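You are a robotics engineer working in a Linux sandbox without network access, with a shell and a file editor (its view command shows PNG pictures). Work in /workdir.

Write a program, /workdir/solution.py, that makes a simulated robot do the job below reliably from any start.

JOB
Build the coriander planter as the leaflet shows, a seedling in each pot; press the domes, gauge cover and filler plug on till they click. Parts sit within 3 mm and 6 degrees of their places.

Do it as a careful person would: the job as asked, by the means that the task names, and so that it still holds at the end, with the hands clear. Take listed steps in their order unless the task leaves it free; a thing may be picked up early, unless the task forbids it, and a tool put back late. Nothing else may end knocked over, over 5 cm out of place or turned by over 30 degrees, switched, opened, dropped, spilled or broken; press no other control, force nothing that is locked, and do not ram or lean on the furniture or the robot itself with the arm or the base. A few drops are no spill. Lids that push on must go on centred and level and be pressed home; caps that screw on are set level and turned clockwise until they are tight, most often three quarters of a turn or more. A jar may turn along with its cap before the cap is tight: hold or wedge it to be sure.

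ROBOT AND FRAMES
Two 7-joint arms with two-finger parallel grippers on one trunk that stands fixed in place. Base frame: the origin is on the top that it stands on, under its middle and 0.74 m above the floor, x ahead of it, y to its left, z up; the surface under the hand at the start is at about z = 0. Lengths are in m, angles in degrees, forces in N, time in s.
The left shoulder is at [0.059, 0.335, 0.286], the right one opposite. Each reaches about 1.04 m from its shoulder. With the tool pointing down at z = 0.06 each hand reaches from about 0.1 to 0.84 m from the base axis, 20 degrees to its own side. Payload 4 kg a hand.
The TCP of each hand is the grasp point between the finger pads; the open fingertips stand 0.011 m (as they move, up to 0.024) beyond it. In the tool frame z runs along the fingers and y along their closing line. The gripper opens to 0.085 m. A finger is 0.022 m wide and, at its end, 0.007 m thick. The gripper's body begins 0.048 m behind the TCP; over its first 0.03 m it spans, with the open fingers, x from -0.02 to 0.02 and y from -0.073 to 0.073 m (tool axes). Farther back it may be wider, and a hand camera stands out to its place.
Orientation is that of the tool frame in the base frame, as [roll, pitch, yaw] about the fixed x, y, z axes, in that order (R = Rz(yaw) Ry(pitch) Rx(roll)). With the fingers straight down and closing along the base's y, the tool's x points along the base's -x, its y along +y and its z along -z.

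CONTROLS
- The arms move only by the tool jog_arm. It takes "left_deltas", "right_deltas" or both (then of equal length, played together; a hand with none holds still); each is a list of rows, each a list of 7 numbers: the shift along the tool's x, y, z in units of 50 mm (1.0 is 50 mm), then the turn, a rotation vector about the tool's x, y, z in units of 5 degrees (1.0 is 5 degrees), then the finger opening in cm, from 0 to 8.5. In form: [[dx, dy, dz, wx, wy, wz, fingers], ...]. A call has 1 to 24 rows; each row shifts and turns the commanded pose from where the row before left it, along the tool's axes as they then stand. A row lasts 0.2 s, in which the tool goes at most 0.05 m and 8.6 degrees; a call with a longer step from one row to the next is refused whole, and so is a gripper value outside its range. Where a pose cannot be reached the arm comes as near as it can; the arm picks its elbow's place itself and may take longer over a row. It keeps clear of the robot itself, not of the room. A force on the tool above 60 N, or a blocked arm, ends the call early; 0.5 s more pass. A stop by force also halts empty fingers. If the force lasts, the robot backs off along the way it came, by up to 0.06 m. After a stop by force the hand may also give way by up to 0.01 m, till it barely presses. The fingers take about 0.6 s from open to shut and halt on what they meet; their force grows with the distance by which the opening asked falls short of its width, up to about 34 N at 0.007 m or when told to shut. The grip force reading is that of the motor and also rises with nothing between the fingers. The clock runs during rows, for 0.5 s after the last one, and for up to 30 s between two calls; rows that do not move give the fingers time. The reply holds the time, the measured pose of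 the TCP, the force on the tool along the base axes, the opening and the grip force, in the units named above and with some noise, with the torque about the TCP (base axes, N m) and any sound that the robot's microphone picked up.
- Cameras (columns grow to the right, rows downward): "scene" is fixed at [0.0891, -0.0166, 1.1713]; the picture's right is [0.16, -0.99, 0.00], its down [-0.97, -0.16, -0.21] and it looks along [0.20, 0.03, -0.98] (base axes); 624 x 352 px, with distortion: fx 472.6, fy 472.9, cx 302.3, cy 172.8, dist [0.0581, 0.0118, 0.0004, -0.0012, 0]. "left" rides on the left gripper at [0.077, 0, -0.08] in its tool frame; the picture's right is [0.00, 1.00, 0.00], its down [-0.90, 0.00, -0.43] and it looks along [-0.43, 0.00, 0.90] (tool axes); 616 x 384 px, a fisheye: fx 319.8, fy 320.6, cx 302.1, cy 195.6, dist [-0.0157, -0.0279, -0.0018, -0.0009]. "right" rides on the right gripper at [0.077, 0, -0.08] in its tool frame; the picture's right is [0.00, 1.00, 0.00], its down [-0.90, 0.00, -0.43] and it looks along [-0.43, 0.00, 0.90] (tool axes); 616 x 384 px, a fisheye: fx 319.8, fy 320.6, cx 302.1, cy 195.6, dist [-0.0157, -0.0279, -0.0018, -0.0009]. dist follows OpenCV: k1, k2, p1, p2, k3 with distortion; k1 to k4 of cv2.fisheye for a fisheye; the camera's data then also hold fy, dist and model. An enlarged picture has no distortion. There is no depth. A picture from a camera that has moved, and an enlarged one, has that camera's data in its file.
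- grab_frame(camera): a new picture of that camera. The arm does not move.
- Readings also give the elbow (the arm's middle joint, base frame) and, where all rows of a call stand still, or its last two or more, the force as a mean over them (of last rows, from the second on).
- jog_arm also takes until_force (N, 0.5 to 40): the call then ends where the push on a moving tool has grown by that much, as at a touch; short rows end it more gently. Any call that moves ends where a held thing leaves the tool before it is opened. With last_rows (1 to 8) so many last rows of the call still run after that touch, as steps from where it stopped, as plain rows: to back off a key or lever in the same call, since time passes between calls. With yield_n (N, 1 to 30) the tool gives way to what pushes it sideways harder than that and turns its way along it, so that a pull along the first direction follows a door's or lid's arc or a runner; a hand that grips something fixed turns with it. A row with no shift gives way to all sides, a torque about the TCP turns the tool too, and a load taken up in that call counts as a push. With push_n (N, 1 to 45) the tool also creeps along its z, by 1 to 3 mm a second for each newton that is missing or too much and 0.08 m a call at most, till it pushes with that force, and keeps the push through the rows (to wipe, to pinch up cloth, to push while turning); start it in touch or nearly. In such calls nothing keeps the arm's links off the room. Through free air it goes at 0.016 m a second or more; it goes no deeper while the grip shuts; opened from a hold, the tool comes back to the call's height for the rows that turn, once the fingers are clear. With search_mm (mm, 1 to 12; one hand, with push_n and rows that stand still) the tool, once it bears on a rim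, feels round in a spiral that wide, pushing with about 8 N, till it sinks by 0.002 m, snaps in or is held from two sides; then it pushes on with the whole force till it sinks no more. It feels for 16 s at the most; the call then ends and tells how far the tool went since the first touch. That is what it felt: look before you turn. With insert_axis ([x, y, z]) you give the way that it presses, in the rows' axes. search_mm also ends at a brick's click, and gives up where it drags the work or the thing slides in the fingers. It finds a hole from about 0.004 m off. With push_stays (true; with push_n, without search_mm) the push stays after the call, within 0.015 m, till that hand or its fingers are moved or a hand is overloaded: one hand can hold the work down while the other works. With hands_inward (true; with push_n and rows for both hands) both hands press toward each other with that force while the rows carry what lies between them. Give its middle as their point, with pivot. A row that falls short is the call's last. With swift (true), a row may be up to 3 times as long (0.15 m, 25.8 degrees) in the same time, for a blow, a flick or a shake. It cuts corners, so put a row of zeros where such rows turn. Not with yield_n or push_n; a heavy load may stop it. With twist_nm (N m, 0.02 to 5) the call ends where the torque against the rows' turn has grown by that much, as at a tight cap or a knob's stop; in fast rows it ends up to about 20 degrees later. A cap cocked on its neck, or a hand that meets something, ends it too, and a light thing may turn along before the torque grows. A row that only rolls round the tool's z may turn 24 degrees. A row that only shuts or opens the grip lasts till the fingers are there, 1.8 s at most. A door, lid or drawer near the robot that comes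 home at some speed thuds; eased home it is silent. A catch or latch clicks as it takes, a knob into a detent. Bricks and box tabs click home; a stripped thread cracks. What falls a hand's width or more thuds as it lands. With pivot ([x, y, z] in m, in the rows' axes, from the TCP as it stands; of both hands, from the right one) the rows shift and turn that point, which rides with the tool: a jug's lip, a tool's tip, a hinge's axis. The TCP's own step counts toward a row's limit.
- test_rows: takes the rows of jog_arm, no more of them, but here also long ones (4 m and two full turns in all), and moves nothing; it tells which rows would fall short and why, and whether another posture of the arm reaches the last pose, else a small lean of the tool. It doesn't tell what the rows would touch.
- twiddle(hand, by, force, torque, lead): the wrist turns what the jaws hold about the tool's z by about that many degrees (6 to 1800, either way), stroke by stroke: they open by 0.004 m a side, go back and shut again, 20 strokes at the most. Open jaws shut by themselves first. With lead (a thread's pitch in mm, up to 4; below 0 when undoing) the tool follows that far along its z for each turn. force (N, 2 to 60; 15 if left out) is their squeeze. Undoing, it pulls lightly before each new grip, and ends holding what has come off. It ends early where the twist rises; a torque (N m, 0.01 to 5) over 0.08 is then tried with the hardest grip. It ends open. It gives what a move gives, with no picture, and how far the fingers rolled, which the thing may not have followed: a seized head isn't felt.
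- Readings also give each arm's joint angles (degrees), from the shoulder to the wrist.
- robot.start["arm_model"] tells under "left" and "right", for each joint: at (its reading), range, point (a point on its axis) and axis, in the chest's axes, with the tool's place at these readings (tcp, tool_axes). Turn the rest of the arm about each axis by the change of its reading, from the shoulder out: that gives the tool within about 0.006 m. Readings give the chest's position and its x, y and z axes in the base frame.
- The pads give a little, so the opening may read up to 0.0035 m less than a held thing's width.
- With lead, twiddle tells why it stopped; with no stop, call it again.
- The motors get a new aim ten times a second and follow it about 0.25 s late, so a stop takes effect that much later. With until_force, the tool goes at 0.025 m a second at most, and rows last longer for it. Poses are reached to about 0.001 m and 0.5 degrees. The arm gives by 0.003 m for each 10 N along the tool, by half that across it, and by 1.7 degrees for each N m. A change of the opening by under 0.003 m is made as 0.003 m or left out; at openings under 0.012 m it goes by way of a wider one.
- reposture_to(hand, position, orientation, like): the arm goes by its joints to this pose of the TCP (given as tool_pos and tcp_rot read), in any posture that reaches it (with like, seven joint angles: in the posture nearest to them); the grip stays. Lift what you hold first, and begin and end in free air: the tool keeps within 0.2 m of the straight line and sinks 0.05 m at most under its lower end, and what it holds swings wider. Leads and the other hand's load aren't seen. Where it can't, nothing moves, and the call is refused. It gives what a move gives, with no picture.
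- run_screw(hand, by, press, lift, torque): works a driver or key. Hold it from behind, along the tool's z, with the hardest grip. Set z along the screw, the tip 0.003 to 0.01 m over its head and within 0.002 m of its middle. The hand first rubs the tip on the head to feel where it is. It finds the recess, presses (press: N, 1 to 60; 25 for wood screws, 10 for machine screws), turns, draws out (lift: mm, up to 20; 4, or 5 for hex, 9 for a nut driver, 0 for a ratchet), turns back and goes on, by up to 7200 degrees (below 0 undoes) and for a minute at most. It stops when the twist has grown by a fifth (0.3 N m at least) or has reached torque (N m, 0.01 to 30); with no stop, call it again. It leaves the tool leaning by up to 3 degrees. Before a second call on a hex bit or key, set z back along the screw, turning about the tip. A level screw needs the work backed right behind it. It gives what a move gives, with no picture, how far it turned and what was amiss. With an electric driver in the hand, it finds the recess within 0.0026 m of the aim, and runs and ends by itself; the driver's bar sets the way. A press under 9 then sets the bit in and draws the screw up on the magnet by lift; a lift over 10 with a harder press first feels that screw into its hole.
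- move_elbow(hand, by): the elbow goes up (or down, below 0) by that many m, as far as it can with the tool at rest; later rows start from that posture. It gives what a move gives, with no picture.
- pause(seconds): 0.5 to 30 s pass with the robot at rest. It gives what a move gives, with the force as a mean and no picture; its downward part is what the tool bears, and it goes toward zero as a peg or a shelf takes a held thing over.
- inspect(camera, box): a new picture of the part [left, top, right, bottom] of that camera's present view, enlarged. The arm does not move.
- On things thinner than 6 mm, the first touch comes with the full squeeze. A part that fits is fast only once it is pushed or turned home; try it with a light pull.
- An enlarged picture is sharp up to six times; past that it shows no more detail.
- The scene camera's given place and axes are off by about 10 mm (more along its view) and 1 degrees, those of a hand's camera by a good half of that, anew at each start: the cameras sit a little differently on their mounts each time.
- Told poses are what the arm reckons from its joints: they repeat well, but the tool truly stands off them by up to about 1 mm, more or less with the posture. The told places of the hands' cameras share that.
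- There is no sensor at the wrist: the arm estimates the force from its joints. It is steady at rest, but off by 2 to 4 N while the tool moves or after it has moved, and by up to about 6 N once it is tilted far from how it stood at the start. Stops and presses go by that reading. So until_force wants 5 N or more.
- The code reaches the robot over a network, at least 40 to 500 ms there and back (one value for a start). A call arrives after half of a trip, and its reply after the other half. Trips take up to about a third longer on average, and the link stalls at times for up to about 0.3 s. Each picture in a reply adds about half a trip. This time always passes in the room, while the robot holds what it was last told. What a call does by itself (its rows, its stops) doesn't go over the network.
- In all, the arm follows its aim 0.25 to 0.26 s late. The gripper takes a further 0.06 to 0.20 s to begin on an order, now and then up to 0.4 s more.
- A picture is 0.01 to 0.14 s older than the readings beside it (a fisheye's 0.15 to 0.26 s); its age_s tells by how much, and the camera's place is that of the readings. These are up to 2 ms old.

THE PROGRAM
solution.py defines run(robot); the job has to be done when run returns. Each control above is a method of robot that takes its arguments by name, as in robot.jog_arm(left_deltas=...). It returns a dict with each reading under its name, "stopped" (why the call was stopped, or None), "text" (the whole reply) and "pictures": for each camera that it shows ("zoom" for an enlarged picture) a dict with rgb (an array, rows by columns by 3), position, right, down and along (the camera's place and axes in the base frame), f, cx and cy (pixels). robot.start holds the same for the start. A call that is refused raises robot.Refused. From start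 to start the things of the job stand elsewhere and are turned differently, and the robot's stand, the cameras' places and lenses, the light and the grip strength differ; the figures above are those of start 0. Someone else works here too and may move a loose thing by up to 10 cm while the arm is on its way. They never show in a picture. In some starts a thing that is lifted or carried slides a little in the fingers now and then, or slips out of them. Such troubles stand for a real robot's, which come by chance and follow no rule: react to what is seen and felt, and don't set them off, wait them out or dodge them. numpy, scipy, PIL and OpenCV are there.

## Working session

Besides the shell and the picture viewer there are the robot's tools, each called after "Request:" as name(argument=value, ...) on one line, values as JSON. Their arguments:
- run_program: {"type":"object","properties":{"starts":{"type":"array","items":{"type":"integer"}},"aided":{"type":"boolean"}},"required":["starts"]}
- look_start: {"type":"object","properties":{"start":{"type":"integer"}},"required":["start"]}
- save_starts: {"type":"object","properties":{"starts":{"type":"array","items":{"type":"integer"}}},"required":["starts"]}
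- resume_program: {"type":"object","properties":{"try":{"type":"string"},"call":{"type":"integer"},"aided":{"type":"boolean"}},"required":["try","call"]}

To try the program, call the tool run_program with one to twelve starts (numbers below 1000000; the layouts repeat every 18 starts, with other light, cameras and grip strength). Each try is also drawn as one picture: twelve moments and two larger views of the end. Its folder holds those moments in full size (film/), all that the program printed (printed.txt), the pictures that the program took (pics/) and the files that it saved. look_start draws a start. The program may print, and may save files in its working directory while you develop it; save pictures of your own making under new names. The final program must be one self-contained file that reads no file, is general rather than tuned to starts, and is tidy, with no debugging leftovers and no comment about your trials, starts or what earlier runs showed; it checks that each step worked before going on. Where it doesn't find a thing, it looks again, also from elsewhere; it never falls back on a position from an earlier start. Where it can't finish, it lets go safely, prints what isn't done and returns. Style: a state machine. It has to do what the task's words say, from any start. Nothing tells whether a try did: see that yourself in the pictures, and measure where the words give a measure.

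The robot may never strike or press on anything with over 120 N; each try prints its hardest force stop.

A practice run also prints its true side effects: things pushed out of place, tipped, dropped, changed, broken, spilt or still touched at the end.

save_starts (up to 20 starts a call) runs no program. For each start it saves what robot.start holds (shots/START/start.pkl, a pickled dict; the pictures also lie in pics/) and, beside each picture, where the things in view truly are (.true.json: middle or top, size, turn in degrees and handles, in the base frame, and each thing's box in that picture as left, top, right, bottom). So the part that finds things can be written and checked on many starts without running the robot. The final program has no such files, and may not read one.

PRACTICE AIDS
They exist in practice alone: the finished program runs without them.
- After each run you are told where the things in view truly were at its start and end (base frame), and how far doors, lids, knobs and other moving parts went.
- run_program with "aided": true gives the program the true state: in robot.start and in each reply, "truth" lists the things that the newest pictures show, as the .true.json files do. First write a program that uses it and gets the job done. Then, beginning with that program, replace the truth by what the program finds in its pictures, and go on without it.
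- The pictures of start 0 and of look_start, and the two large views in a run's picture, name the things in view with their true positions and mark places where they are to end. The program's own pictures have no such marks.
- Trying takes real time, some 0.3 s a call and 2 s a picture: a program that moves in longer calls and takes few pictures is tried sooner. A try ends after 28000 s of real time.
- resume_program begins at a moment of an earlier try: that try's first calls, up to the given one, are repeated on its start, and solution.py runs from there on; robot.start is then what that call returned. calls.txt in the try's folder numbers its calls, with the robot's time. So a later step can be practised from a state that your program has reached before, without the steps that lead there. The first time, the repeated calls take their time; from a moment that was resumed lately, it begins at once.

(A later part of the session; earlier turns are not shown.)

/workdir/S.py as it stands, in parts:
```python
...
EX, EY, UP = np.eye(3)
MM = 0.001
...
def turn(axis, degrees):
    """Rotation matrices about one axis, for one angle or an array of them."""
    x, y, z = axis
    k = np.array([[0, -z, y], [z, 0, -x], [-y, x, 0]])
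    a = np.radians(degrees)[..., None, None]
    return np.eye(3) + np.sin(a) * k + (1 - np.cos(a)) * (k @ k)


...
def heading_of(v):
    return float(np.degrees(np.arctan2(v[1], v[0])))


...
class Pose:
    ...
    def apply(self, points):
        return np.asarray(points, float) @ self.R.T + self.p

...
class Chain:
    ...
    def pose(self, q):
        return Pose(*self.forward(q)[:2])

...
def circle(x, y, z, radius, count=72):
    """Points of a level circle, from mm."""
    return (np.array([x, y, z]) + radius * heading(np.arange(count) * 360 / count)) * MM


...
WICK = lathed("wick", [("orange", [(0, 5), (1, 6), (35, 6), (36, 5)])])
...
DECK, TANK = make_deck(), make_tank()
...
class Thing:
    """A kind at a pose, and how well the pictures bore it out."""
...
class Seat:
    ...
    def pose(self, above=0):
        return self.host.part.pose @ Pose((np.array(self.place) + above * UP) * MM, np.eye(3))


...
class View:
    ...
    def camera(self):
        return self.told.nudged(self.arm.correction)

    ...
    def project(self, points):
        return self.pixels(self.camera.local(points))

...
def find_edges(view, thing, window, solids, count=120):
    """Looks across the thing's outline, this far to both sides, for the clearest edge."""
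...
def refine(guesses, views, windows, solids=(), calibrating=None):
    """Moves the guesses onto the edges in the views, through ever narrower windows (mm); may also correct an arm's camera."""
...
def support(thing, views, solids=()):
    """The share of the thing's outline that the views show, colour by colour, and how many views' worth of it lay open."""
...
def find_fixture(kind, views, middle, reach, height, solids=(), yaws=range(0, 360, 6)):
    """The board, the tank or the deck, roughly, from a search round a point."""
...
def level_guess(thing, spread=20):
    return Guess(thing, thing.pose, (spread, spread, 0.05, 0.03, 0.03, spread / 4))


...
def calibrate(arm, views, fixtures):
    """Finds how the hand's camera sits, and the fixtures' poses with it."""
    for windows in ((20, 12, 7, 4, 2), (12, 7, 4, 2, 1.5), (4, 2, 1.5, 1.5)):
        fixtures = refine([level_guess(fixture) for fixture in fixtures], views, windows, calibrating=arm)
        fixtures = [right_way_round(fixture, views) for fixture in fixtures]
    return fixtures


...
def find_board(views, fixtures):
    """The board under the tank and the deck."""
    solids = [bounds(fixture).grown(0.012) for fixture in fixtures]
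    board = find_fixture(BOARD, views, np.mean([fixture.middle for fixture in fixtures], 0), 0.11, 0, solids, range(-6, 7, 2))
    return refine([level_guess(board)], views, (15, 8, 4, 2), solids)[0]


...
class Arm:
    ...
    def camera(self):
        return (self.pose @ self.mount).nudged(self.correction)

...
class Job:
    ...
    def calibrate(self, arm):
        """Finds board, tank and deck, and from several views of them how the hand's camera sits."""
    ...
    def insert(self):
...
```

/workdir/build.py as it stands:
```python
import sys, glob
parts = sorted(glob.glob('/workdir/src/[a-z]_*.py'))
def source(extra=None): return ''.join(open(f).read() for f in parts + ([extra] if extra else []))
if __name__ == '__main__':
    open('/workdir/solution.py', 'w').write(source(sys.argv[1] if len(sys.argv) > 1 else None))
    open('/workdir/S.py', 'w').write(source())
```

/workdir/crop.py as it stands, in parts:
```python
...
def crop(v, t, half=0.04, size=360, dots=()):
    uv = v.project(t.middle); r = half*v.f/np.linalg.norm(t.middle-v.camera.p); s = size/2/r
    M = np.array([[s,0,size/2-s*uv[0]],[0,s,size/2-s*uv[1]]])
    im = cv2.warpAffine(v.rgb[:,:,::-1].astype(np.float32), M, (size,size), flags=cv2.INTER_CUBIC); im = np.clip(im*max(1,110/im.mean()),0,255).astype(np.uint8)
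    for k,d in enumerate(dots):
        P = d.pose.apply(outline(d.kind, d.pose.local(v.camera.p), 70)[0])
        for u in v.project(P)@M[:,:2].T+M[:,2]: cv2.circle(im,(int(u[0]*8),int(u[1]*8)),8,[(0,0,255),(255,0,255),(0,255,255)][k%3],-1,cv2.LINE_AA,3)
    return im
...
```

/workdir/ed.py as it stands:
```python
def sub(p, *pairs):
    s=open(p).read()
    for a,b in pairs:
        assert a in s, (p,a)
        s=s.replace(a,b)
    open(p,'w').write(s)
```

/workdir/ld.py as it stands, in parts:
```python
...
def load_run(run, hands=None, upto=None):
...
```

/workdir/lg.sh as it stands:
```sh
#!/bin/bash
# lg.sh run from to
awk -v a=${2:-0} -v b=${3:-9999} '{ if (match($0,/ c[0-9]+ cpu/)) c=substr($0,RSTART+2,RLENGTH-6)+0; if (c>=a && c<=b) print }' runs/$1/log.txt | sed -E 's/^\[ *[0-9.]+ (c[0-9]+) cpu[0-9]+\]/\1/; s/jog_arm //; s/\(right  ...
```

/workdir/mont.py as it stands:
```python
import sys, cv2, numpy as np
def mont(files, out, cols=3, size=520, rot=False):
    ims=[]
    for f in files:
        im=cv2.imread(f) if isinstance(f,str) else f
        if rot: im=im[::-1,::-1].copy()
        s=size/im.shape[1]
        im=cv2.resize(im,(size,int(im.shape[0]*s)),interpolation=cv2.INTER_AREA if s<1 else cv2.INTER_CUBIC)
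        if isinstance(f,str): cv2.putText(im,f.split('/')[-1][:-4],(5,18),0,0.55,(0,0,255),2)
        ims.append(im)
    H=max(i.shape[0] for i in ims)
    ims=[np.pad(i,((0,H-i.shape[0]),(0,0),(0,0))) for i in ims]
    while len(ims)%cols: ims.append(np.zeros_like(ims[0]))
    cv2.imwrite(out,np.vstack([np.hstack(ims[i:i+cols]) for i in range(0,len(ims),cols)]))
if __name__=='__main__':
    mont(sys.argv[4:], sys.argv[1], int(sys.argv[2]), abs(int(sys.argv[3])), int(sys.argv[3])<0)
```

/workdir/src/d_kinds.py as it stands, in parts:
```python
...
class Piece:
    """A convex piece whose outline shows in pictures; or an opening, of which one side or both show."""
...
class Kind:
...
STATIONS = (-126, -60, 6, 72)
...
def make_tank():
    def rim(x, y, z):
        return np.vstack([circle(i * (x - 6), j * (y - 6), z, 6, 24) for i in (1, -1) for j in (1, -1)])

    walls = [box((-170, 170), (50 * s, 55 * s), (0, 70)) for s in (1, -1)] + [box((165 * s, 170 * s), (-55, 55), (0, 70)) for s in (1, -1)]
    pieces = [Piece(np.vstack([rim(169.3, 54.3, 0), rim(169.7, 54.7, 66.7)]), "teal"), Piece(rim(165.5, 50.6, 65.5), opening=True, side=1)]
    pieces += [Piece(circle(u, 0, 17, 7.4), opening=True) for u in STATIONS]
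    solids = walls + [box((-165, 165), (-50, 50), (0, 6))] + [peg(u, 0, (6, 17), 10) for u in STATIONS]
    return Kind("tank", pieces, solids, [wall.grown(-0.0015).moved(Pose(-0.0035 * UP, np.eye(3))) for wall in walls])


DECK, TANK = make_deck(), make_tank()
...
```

```bash
cd /workdir; ./lg.sh 014_start25 120 300 | grep -v -e CHOOSE -e shut -e "force': 9" | awk '/APPROACH.*cover/{f=1} f' | head -105 | cut -c1-170
```

```text
c127 APPROACH right gauge cover@[327, -454, 27] ax[-0.98, 0.2, 0.06] b0.71
c131 GRASP right gauge cover@[326, -454, 25] ax[-0.98, 0.2, 0.03] b0.81
c138 held gauge cover@[327, -454, 26] ax[-0.98, 0.19, 0.01] b0.81 gap 29.7 w 29.5 open 45.5 cost 8.7 tilt 30 slant 115 foot [30.9, 0.0, 8.1] ax [-0.906 0. 0.423]
c138 RESET right 
c140 in hand foot [30.8, 0.4, 8.1] ax [-0.908 -0.003 0.418] b0.72
c142 {'until_force': 5} [450.0, -175.8, 46.9] F [0.7, -0.8, -0.3] gap 0.0297 stopped in row 10 : touch
c142 let go [446.1, -151.5, 26.7] rel seat [-68.1, 132.3, -59.1]
c144 APPROACH right gauge cover@[450, -177, 26] ax[0.17, -0.98, 0.0] b1.00
c148 GRASP right gauge cover@[451, -176, 26] ax[0.16, -0.99, -0.03] b0.73
c155 held gauge cover@[451, -176, 26] ax[0.17, -0.98, 0.0] b0.73 gap 29.3 w 29.5 open 45.5 cost 4.2 tilt 35 slant 55 foot [22.7, -0.0, 32.6] ax [-0.819 0. -0.574]
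c155 RESET right 
c158 in hand foot [23.1, -0.3, 32.9] ax [-0.818 -0. -0.575] b0.67
c160 {'until_force': 5} [447.2, -30.2, 49.8] F [2.3, -0.1, 0.2] gap 0.0293 stopped in row 11 : touch
c160 let go [449.9, -16.8, 11.9] rel seat [-202.8, 136.7, -74.0]
c162 APPROACH right gauge cover@[450, -17, 38] ax[0.0, 0.0, 1.0] b1.00
c166 GRASP right gauge cover@[450, -17, 38] ax[0.0, -0.0, 1.0] b0.76
c173 held gauge cover@[450, -18, 38] ax[-0.0, 0.0, 1.0] b0.76 gap 29.3 w 29.3 open 45.3 cost 0.0 tilt 0 slant 0 foot [0.0, 0.0, 47.8] ax [ 0. -0. -1.]
c173 CARRY right 
c175 seat [315.0, -219.2, 85.7] yaw -89.79
c176 in hand foot [0.3, 0.3, 48.4] ax [ 0.008 0. -1. ] b0.76
c177 INSERT right 
c178 {'until_force': 7} [314.9, -220.1, 153.8] F [2.1, -0.7, -0.3] gap 0.0293 
c179 seat [314.7, -219.2, 85.6] yaw -89.78
c179 in hand foot [0.6, -0.2, 48.1] ax [ 0. 0.001 -1. ] b0.51
c180 {} [315.2, -219.7, 147.1] F [1.3, -1.2, -1.6] gap 0.0293 
c181 {'until_force': 6} [315.0, -218.8, 136.4] F [1.0, -1.6, -1.0] gap 0.0293 stopped in row 11 : touch
c182 {'push_n': 28} [314.9, -219.2, 134.9] F [-3.7, -3.5, 28.0] gap 0.0293 heard: snap
c183 {} [314.6, -219.4, 135.0] F [-0.8, -2.2, 7.2] gap 0.0293 
c184 {} [314.6, -219.4, 135.0] F [0.3, -1.5, 2.0] gap 0.0293 
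c184 let go [314.7, -218.9, 86.9] rel seat [-0.2, -0.0, 1.4]
c185 {} [314.6, -219.4, 134.9] F [0.7, -1.3, -1.8] gap 0.04 
c186 {} [315.0, -218.9, 203.9] F [0.0, 0.0, -1.9] gap 0.04 
c186 VERIFY right 
c187 check [0.4, 0.0, 1.0] tilt 0.1 b0.58
c188 APPROACH left pot@[418, 241, 37] ax[-0.0, 0.0, 1.0] b0.86
c192 GRASP left pot@[418, 241, 38] ax[-0.0, 0.0, 1.0] b0.93
c199 held pot@[418, 241, 38] ax[-0.0, -0.0, 1.0] b0.93 gap 42.0 w 46.7 open 62.7 cost 0.1 tilt 0 slant 0 foot [0.0, -0.0, 62.9] ax [-0. 0. -1.]
c199 CARRY left 
c201 seat [289.7, 42.3, 49.8] yaw -89.66
c202 in hand foot [-12.8, 0.5, 67.6] ax [ 0.216 -0.002 -0.976] b0.51
c203 INSERT left 
c204 seat [289.9, 42.2, 49.8] yaw -89.66
c204 in hand foot [-10.9, 0.3, 67.9] ax [ 0.168 -0.002 -0.986] b0.48
c205 {} [289.1, 41.6, 158.1] F [1.4, 0.9, 0.1] gap 0.042 
c206 {'until_force': 6} [289.3, 40.9, 147.6] F [0.9, 0.3, 0.1] gap 0.042 stopped in row 10 : touch
c206 let go [290.1, 41.6, 78.9] rel seat [0.6, 0.2, 29.0]
c207 {} [289.1, 41.8, 147.6] F [1.1, -0.5, -0.1] gap 0.0532 
c208 {} [285.3, 30.5, 216.8] F [2.2, -0.5, 0.7] gap 0.0532 
c208 VERIFY left 
c209 check [-0.2, -0.4, -0.2] tilt 0.4 b0.23
c209 APPROACH left pot@[293, 154, 37] ax[0.0, 0.0, 1.0] b0.89
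c213 GRASP left pot@[293, 153, 37] ax[-0.0, 0.0, 1.0] b0.93
c220 held pot@[293, 154, 37] ax[-0.0, 0.0, 1.0] b0.93 gap 43.1 w 46.7 open 62.7 cost 0.0 tilt 0 slant 0 foot [0.0, 0.0, 62.9] ax [ 0. 0. -1.]
c220 CARRY left 
c222 reposture_to {'hand': 'left'} [290.4, -24.1, 249.7] F [0.7, 0.2, -1.4] gap 0.0431 
c224 seat [290.0, -24.0, 49.8] yaw -89.63
c225 in hand foot [0.5, -0.3, 63.6] ax [-0.013 0.001 -1. ] b0.40
c226 INSERT left 
c227 seat [289.9, -24.1, 49.7] yaw -89.66
c227 in hand foot [0.4, -0.5, 64.2] ax [-0.014 0.002 -1. ] b0.38
c228 {} [290.3, -22.7, 152.6] F [1.5, 1.8, -0.4] gap 0.0431 
c229 {'until_force': 6} [290.0, -23.5, 116.4] F [1.9, 0.8, 0.1] gap 0.0431 
c230 {'until_force': 6} [290.1, -24.1, 113.9] F [2.5, 1.4, 0.9] gap 0.0431 stopped in row 4 : touch
c230 let go [289.9, -24.7, 49.7] rel seat [0.6, 0.1, 0.1]
c231 {} [290.1, -24.0, 113.9] F [2.7, 1.4, 0.6] gap 0.0539 
c232 {} [289.8, -22.5, 183.8] F [0.2, 0.7, -1.0] gap 0.0539 
c232 VERIFY left 
c233 check [0.0, 0.4, 0.0] tilt 0.2 b0.65
c233 APPROACH left seedling@[405, 167, 40] ax[0.0, 0.0, 1.0] b0.86
c237 GRASP left seedling@[405, 167, 40] ax[-0.0, -0.0, 1.0] b0.88
c244 held seedling@[405, 167, 40] ax[-0.0, -0.0, 1.0] b0.88 gap 33.7 w 35.4 open 51.4 cost 0.0 tilt 0 slant 0 foot [-0.0, 0.0, 68.2] ax [-0. 0. -1.]
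c244 CARRY left 
c246 seat [289.8, 42.0, 53.7] yaw -89.67
c247 in hand foot [0.7, 0.5, 68.4] ax [-0.019 -0.005 -1. ] b0.51
c248 {} [293.0, 41.2, 194.9] F [-0.8, 5.5, 29.3] gap 0.0337 
c248 SETBACK carry the left arm stopped on its way (it fell short)
c248 RECOVER left 
c249 RESET left 
c251 in hand foot [-2.6, 0.2, 68.7] ax [ 0.027 -0.003 -1. ] b0.93
c253 {'until_force': 5} [450.8, 43.4, 79.8] F [1.0, 2.0, 1.7] gap 0.0337 stopped in row 11 : touch
c253 let go [450.2, 43.0, 11.1] rel seat [-0.1, 160.0, -42.6]
c255 APPROACH left seedling@[450, 43, 41] ax[0.0, 0.0, 1.0] b1.00
c259 GRASP left seedling@[451, 44, 40] ax[0.0, -0.0, 1.0] b0.88
c266 held seedling@[451, 44, 40] ax[0.0, -0.0, 1.0] b0.88 gap 33.2 w 35.4 open 51.4 cost 0.0 tilt 0 slant 0 foot [0.0, 0.0, 68.2] ax [-0. 0. -1.]
c266 CARRY left 
c268 SETBACK carry the left arm stopped on its way (it fell short)
c268 RECOVER left 
c269 RESET left 
c271 in hand foot [-0.4, 0.8, 68.2] ax [-0.017 -0.003 -1. ] b0.74
c273 {'until_force': 5} [449.0, 43.2, 79.4] F [0.5, 1.5, 4.9] gap 0.0332 
c273 let go [450.1, 42.4, 11.2] rel seat [0.6, 159.9, -42.6]
c275 APPROACH left seedling@[450, 43, 41] ax[0.0, -0.0, 1.0] b1.00
c279 GRASP left seedling@[449, 43, 40] ax[0.0, -0.0, 1.0] b0.90
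c286 held seedling@[450, 43, 40] ax[-0.0, -0.0, 1.0] b0.90 gap 33.2 w 35.4 open 51.4 cost 0.0 tilt 0 slant 0 foot [0.0, 0.0, 68.2] ax [-0. -0. -1.]
c286 CARRY left 
c288 SETBACK carry the left arm stopped on its way (it fell short)
c288 RECOVER left 
c289 RESET left 
c291 in hand foot [-1.8, 0.9, 68.1] ax [-0.008 -0.003 -1. ] b0.75
c293 {'until_force': 5} [451.2, 44.4, 79.7] F [3.0, 1.3, 0.3] gap 0.0332 stopped in row 11 : touch
c293 let go [450.0, 42.5, 11.6] rel seat [0.4, 159.8, -42.1]
c295 APPROACH left seedling@[450, 43, 41] ax[-0.0, 0.0, 1.0] b1.00
c299 GRASP left seedling@[450, 44, 40] ax[0.0, -0.0, 1.0] b0.86
```

```bash
cd /workdir && for r in 19 22 24; do ./lg.sh 014_start$r 120 300 | awk '/APPROACH.*pot/{f=1} /APPROACH.*seedl/{exit} f' | grep -e held -e "in hand" -e "let go" -e SETB -e shut -e search -e "out of"| cut -c1-150; done; python3 mont.py /tmp/m.png 3 520 runs/014_start25/o{202,204,209,225,227,233}*.jpg
```

```text
c204 shut 42.9 33.9
c205 held pot@[496, 397, 38] ax[-0.0, 0.0, 1.0] b0.93 gap 42.9 w 46.7 open 62.7 cost 0.0 tilt 0 slant 0 foot [0.0, 0.0, 62.9] ax [ 0. -0. -1.]
c208 in hand foot [-5.1, 0.6, 67.8] ax [ 0.052 -0.003 -0.999] b0.57
c210 in hand foot [-6.3, 0.4, 68.4] ax [ 0.067 -0.002 -0.998] b0.52
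c212 let go [290.2, 141.1, 79.6] rel seat [0.2, -0.4, 29.6]
c225 shut 42.1 35.6
c226 held pot@[439, 301, 37] ax[-0.0, 0.0, 1.0] b0.91 gap 42.1 w 46.7 open 62.7 cost 0.0 tilt 0 slant 0 foot [-0.0, 0.0, 62.9] ax [ 0. 0. -1.]
c229 in hand foot [-0.5, -0.4, 63.6] ax [-0.002 0.002 -1. ] b0.35
c231 in hand foot [13.1, -0.5, 55.2] ax [-0.228 0.005 -0.974] b0.50
c234 {'push_n': 12, 'search_mm': 4} [292.0, 76.0, 145.2] F [-2.6, 2.2, 9.4] gap 0.0421 the left tool went since the first touch: [0.0011, 0.0006, -0.0
c234 let go [291.3, 75.7, 88.5] rel seat [-0.5, 0.7, 38.6]
c203 SETBACK grasp the pot is out of reach this way
c203 SETBACK grasp the pot is out of reach this way
c215 shut 43.6 32.0
c216 held pot@[422, 297, 37] ax[-0.0, 0.0, 1.0] b0.94 gap 43.6 w 46.7 open 62.7 cost 0.0 tilt 0 slant 0 foot [0.0, 0.0, 62.9] ax [ 0. -0. -1.]
c219 in hand foot [-9.9, -0.1, 68.4] ax [ 0.165 0. -0.986] b0.49
c221 in hand foot [-9.5, 0.3, 68.4] ax [ 0.149 -0.001 -0.989] b0.48
c223 let go [290.2, 40.1, 79.1] rel seat [0.8, -0.0, 29.0]
c234 SETBACK grasp the pot is out of reach this way
c234 SETBACK grasp the pot is out of reach this way
c246 shut 43.6 32.7
c247 held pot@[406, 184, 37] ax[-0.0, 0.0, 1.0] b0.91 gap 43.6 w 46.7 open 62.7 cost 0.0 tilt 0 slant 0 foot [-0.0, 0.0, 62.9] ax [ 0. 0. -1.]
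c252 in hand foot [-5.2, 0.2, 68.3] ax [ 0.051 -0.001 -0.999] b0.52
c254 in hand foot [-4.8, 0.2, 68.6] ax [ 0.042 -0. -0.999] b0.48
c256 let go [290.1, -25.6, 80.5] rel seat [1.0, -0.0, 30.5]
c179 shut 0.0 32.6
c179 SETBACK grasp the fingers missed the pot
c179 SETBACK grasp the fingers missed the pot
c191 shut 42.1 38.4
c192 held pot@[476, 263, 37] ax[-0.0, 0.0, 1.0] b0.90 gap 42.1 w 46.7 open 62.7 cost 0.0 tilt 0 slant 0 foot [-0.0, -0.0, 62.9] ax [ 0. -0. -1.]
c195 in hand foot [-10.4, -0.0, 68.6] ax [ 0.172 0. -0.985] b0.42
c197 in hand foot [-9.5, 0.4, 68.4] ax [ 0.146 -0.002 -0.989] b0.50
c199 let go [291.0, 40.6, 79.0] rel seat [0.4, 0.5, 28.9]
c212 shut 41.8 39.4
c213 held pot@[455, 203, 37] ax[-0.0, 0.0, 1.0] b0.97 gap 41.8 w 46.7 open 62.7 cost 0.0 tilt 0 slant 0 foot [0.0, 0.0, 62.9] ax [ 0. -0. -1.]
c216 in hand foot [-3.9, 0.5, 68.4] ax [ 0.035 -0.001 -0.999] b0.51
c218 in hand foot [-4.6, 0.3, 68.1] ax [ 0.038 -0.001 -0.999] b0.51
c220 let go [290.4, -24.8, 81.5] rel seat [-0.2, 0.3, 31.6]
```

View /tmp/m.png

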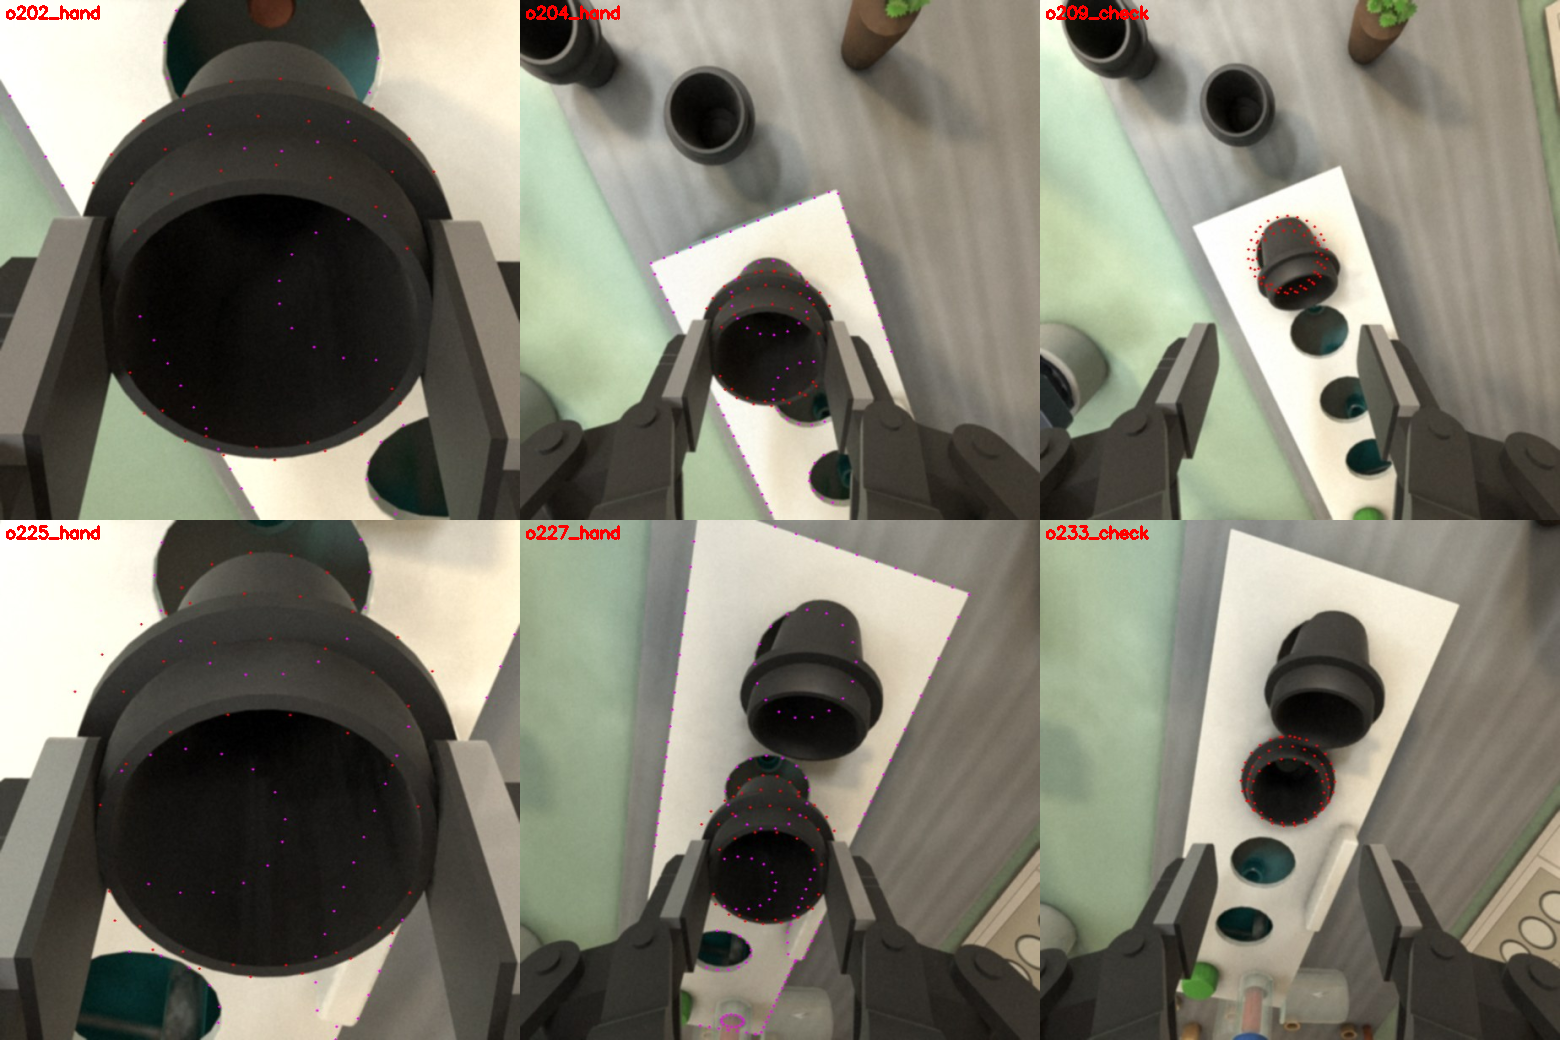

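```bash
cd /workdir && export OMP_NUM_THREADS=1 OPENBLAS_NUM_THREADS=1; cat > t14.py <<'E'
from ld import *
import sys
for run in sys.argv[1:]:
    job, arms, views = load_run(run, upto=18)
    m = views[-1].meta; tank = Thing(TANK, Pose(*m['scene']['fitted'][0]))
    for h in arms: arms[h].correction = [v for v in views if v.arm.hand==h][-1].meta['cor']
    tank = Thing(TANK, Pose(tank.pose.p, turn(UP,-90)))
    out=[]
    for yaw in (0,180):
        t = Thing(TANK, tank.pose @ Pose(np.zeros(3), turn(UP,yaw)))
        t, = refine([level_guess(t)], views[:5], (7,4,2,1.5))
        es = [e for e in (find_edges(v,t,3*MM,[],400) for v in views[:5]) if e]
        hit = np.concatenate([(np.abs(e.offset) < max(0.7*MM*e.scale,1.2))*np.clip(e.strength/0.03-0.5,0,1) for e in es]); pc = np.concatenate([e.pieces for e in es])
        out.append(f"{support(t,views[:5])[0]:.2f} " + ' '.join(f'{hit[pc==k].mean():.2f}' for k in range(6)))
    print(run, ' | '.join(out))
E
timeout 200 python3 t14.py 014_start{18,19,21,22,24,25} 013_start21 012_start21; cat > /tmp/z.py <<'E'
import sys; sys.path.insert(0,'/workdir')
from crop import *
ims=[]
for run in ('014_start21','014_start19'):
    job, arms, views = load_run(run, upto=18); m = views[-1].meta; tank = Thing(TANK, Pose(m['scene']['fitted'][0][0], turn(UP,-90)))
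    for h in arms: arms[h].correction = [v for v in views if v.arm.hand==h][-1].meta['cor']
    for v in views[1:5]:
        s = Thing(WICK, tank.pose @ Pose(np.array([0.006,0,0]),np.eye(3))); im = crop(v, s, 0.02)
        uv = v.project(s.middle); r = 0.02*v.f/np.linalg.norm(s.middle-v.camera.p); k=180/r
        for u in (v.project(tank.pose.apply(circle(6,0,17,7.4,24)))-uv)*k+180: cv2.circle(im,(int(u[0]),int(u[1])),1,(0,0,255),-1)
        ims.append(im)
mont(ims,'/tmp/m.png',4,360)
E
timeout 100 python3 /tmp/z.py
```

```text
014_start18 0.55 0.59 0.24 0.92 0.91 0.88 0.81 | 0.47 0.67 0.52 0.16 0.29 0.34 0.34
014_start19 0.64 0.66 0.44 0.94 0.95 0.94 0.92 | 0.45 0.58 0.51 0.14 0.27 0.39 0.29
014_start21 0.51 0.59 0.15 0.93 0.92 0.91 0.83 | 0.52 0.56 0.75 0.16 0.32 0.38 0.36
014_start22 0.60 0.59 0.39 0.95 0.96 0.90 0.73 | 0.39 0.56 0.37 0.17 0.27 0.25 0.17
014_start24 0.58 0.60 0.36 0.89 0.90 0.88 0.74 | 0.35 0.56 0.25 0.23 0.22 0.27 0.16
014_start25 0.56 0.64 0.33 0.91 0.94 0.90 0.72 | 0.39 0.59 0.38 0.24 0.24 0.24 0.24
013_start21 0.51 0.59 0.15 0.93 0.93 0.91 0.84 | 0.49 0.60 0.63 0.21 0.30 0.37 0.33
012_start21 0.51 0.58 0.17 0.92 0.92 0.91 0.85 | 0.47 0.55 0.62 0.22 0.31 0.38 0.34
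```

View /tmp/m.png

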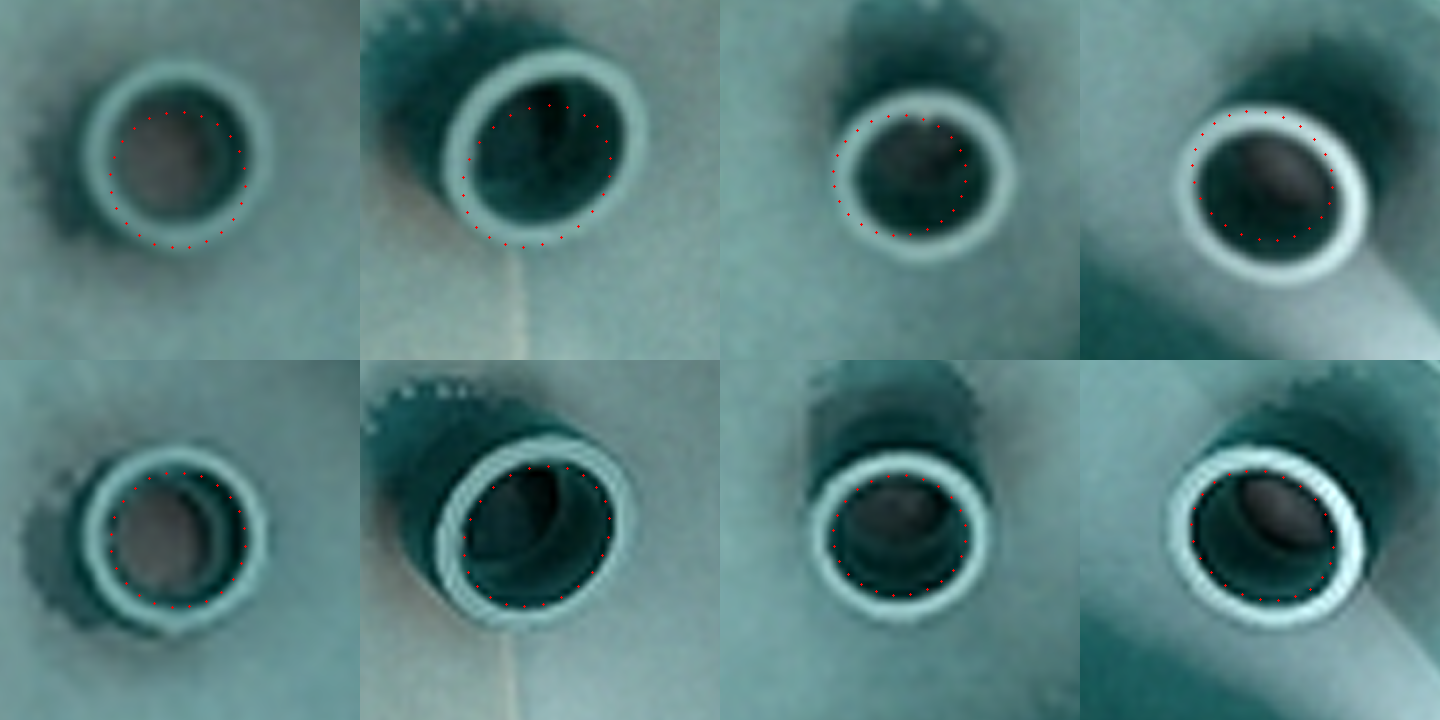

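```bash
cd /workdir && export OMP_NUM_THREADS=1 OPENBLAS_NUM_THREADS=1; python3 - <<'E'
from ed import sub
sub('src/d_kinds.py', ('''"teal"), Piece(rim(165.5, 50.6, 65.5), opening=True, side=1)]
    pieces += [Piece(circle(u, 0, 17, 7.4), opening=True) for u in STATIONS]''','''"teal")]
    pieces += [Piece(circle(u, 0, 17, r), "white", opening) for u in STATIONS for r, opening in ((7.4, True), (10, False))]'''))
E
python3 build.py x_debug.py; cat > t13.py <<'E'
from ld import *
import sys
for run in sys.argv[1:]:
    job, arms, views = load_run(run, upto=18); L, R = views[:5], views[9:14]
    t=time.time()
    fx = [find_fixture(k, L, np.array([0.36,0]), 0.25, 0.012) for k in (TANK, DECK)]
    fx = calibrate(arms['left'], L, fx); b = find_board(L, fx); fr = calibrate(arms['right'], R, fx)
    d = lambda t: f"{np.round(t.pose.p[:2]*1000,1).tolist()} y{heading_of(t.pose.R[:,0]):.1f} b{t.belief:.2f}"
    print(run, f'{time.time()-t:.0f}s', 'B', d(b), 'T', d(fx[0]), 'D', d(fx[1]), '| R-L', np.round((fr[0].pose.p-fx[0].pose.p)*1000,1)[:2], np.round((fr[1].pose.p-fx[1].pose.p)*1000,1)[:2], f'{fr[0].belief:.2f}', flush=True)
E
timeout 200 python3 t13.py 014_start{18,19,21,22,24,25}; for r in 18 21; do ./lg.sh 014_start$r 100 300 | grep -v -e shut -e "force'" -e "{} " -e CHOOSE -e RECOVER| grep -B4 -A1 SETBACK | head -32| cut -c1-150; echo; done; W=330 ./lg.sh 014_start22 100 205 | grep -B3 -e SETBACK | tail -9
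```

```text
014_start18 10s B [357.4, 14.5] y0.0 b0.00 T [289.6, 15.6] y-90.0 b0.67 D [438.4, 48.6] y97.7 b0.93 | R-L [ 0.6 -0.2] [ 0.5 -0.5] 0.62
014_start19 9s B [357.5, 17.7] y0.3 b0.00 T [289.5, 15.1] y-89.7 b0.71 D [417.2, 62.7] y-89.1 b0.92 | R-L [-0.1  1.1] [-0.1  0.6] 0.69
014_start21 9s B [363.0, 18.5] y0.1 b0.00 T [291.2, 15.5] y-89.9 b0.62 D [455.8, 15.6] y-89.9 b0.93 | R-L [-0.7  0.3] [-0.8  0.4] 0.63
014_start22 9s B [358.6, -84.4] y-0.5 b0.00 T [290.1, -85.6] y-89.8 b0.66 D [454.7, -85.1] y-89.8 b0.94 | R-L [0.2 1.3] [0.5 0.7] 0.66
014_start24 9s B [359.2, -87.5] y-0.5 b0.00 T [290.2, -85.6] y-89.9 b0.63 D [454.8, -85.4] y-90.0 b0.95 | R-L [-0.4  1.3] [-0.2  1.4] 0.61
014_start25 9s B [357.6, -86.5] y0.1 b0.00 T [290.0, -84.7] y-89.8 b0.64 D [423.7, -55.3] y87.4 b0.93 | R-L [0.3 0.7] [0.3 0.4] 0.58
c108 APPROACH left filler plug@[249, -198, 24] ax[0.0, 0.0, 1.0] b0.82
c112 GRASP left filler plug@[248, -199, 24] ax[-0.0, 0.0, 1.0] b0.72
c119 held filler plug@[248, -199, 24] ax[0.0, -0.0, 1.0] b0.72 gap 28.7 w 29.4 open 45.4 cost 0.0 tilt 0 slant 0 foot [0.0, -0.0, 35.8] ax [-0. 0. -1.
c119 CARRY left 
c119 SETBACK carry the left arm finds no clear way
c120 RESET left 
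c120 SETBACK reset the left arm finds no clear way
c121 RESET left 
--
c170 APPROACH right gauge cover@[450, -116, 26] ax[0.5, -0.87, 0.0] b1.00
c174 GRASP right gauge cover@[448, -117, 25] ax[0.51, -0.86, 0.03] b0.83
c181 held gauge cover@[449, -117, 25] ax[0.5, -0.87, 0.04] b0.83 gap 29.7 w 29.5 open 45.5 cost 5.0 tilt 28 slant 63 foot [23.1, -0.0, 33.4] ax [-0.89
c181 RESET right 
c181 SETBACK reset the right arm finds no clear way
c182 RESET right 
c182 SETBACK reset the right arm finds no clear way
c183 RESET right 
c183 SETBACK reset the right arm finds no clear way
c184 RESET right 
c184 SETBACK reset the right arm finds no clear way
c185 END setbacks 6

c110 APPROACH left filler plug@[250, -327, 24] ax[0.0, 0.0, 1.0] b0.74
c114 GRASP left filler plug@[250, -328, 24] ax[-0.0, 0.0, 1.0] b0.75
c121 held filler plug@[250, -328, 24] ax[-0.0, 0.0, 1.0] b0.75 gap 28.8 w 29.4 open 45.4 cost 5.1 tilt 20 slant 20 foot [-6.8, 0.0, 31.6] ax [ 0.342 0
c121 RESET left 
c121 SETBACK reset the left arm finds no clear way
c122 RESET left 
c122 SETBACK reset the left arm finds no clear way
c123 RESET left 
--
c161 reposture_to {'hand': 'right'} [546.2, -95.7, 502.3] F [0.1, -0.5, -0.3] gap 0.0853 
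c162 reposture_to {'hand': 'right'} [206.0, -265.8, 249.8] F [0.2, 0.2, -0.2] gap 0.0853 
c169 held gauge cover@[149, -241, 14] ax[0.92, -0.38, 0.01] b0.74 gap 29.3 w 29.5 open 45.5 cost 4.0 tilt 44 slant 45 foot [18.9, 0.0, 36.2] ax [-0.70
c169 RESET right 
c171 SETBACK reset the right arm refused a change of posture
c172 RESET right 
c174 SETBACK reset the right arm refused a change of posture
c175 RESET right 
c177 SETBACK reset the right arm refused a change of posture
c178 RESET right 
c180 SETBACK reset the right arm refused a change of posture
c182 reposture_to {'hand': 'right'} [523.2, -411.5, 479.9] F [-2.6, -1.5, 0.6] gap 0.0293 

c155 held gauge cover@[452, -177, 27] ax[0.18, -0.98, 0.04] b0.91 gap 28.4 w 29.5 open 45.5 cost 4.3 tilt 33 slant 55 foot [23.4, -0.0, 31.6] ax [-0.819 0. -0.574]
c155 RESET right 
c157 SETBACK reset the right arm refused a change of posture
--
c195 APPROACH left pot@[145, 368, 21] ax[-0.57, 0.78, 0.24] b0.86
c199 GRASP left pot@[145, 369, 22] ax[-0.58, 0.78, 0.23] b0.92
c203 left hand would fall short: row 3 (row 3: the arm would meet the robot's body; short by 0.005 m and 0.0 degrees; no clear posture reaches the last pose from here; it does with the tool turned by [-4.0, 11.0, 9.0] degrees about the base axes)
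c203 SETBACK grasp the pot is out of reach this way
c203 SETBACK grasp the pot is out of reach this way
```

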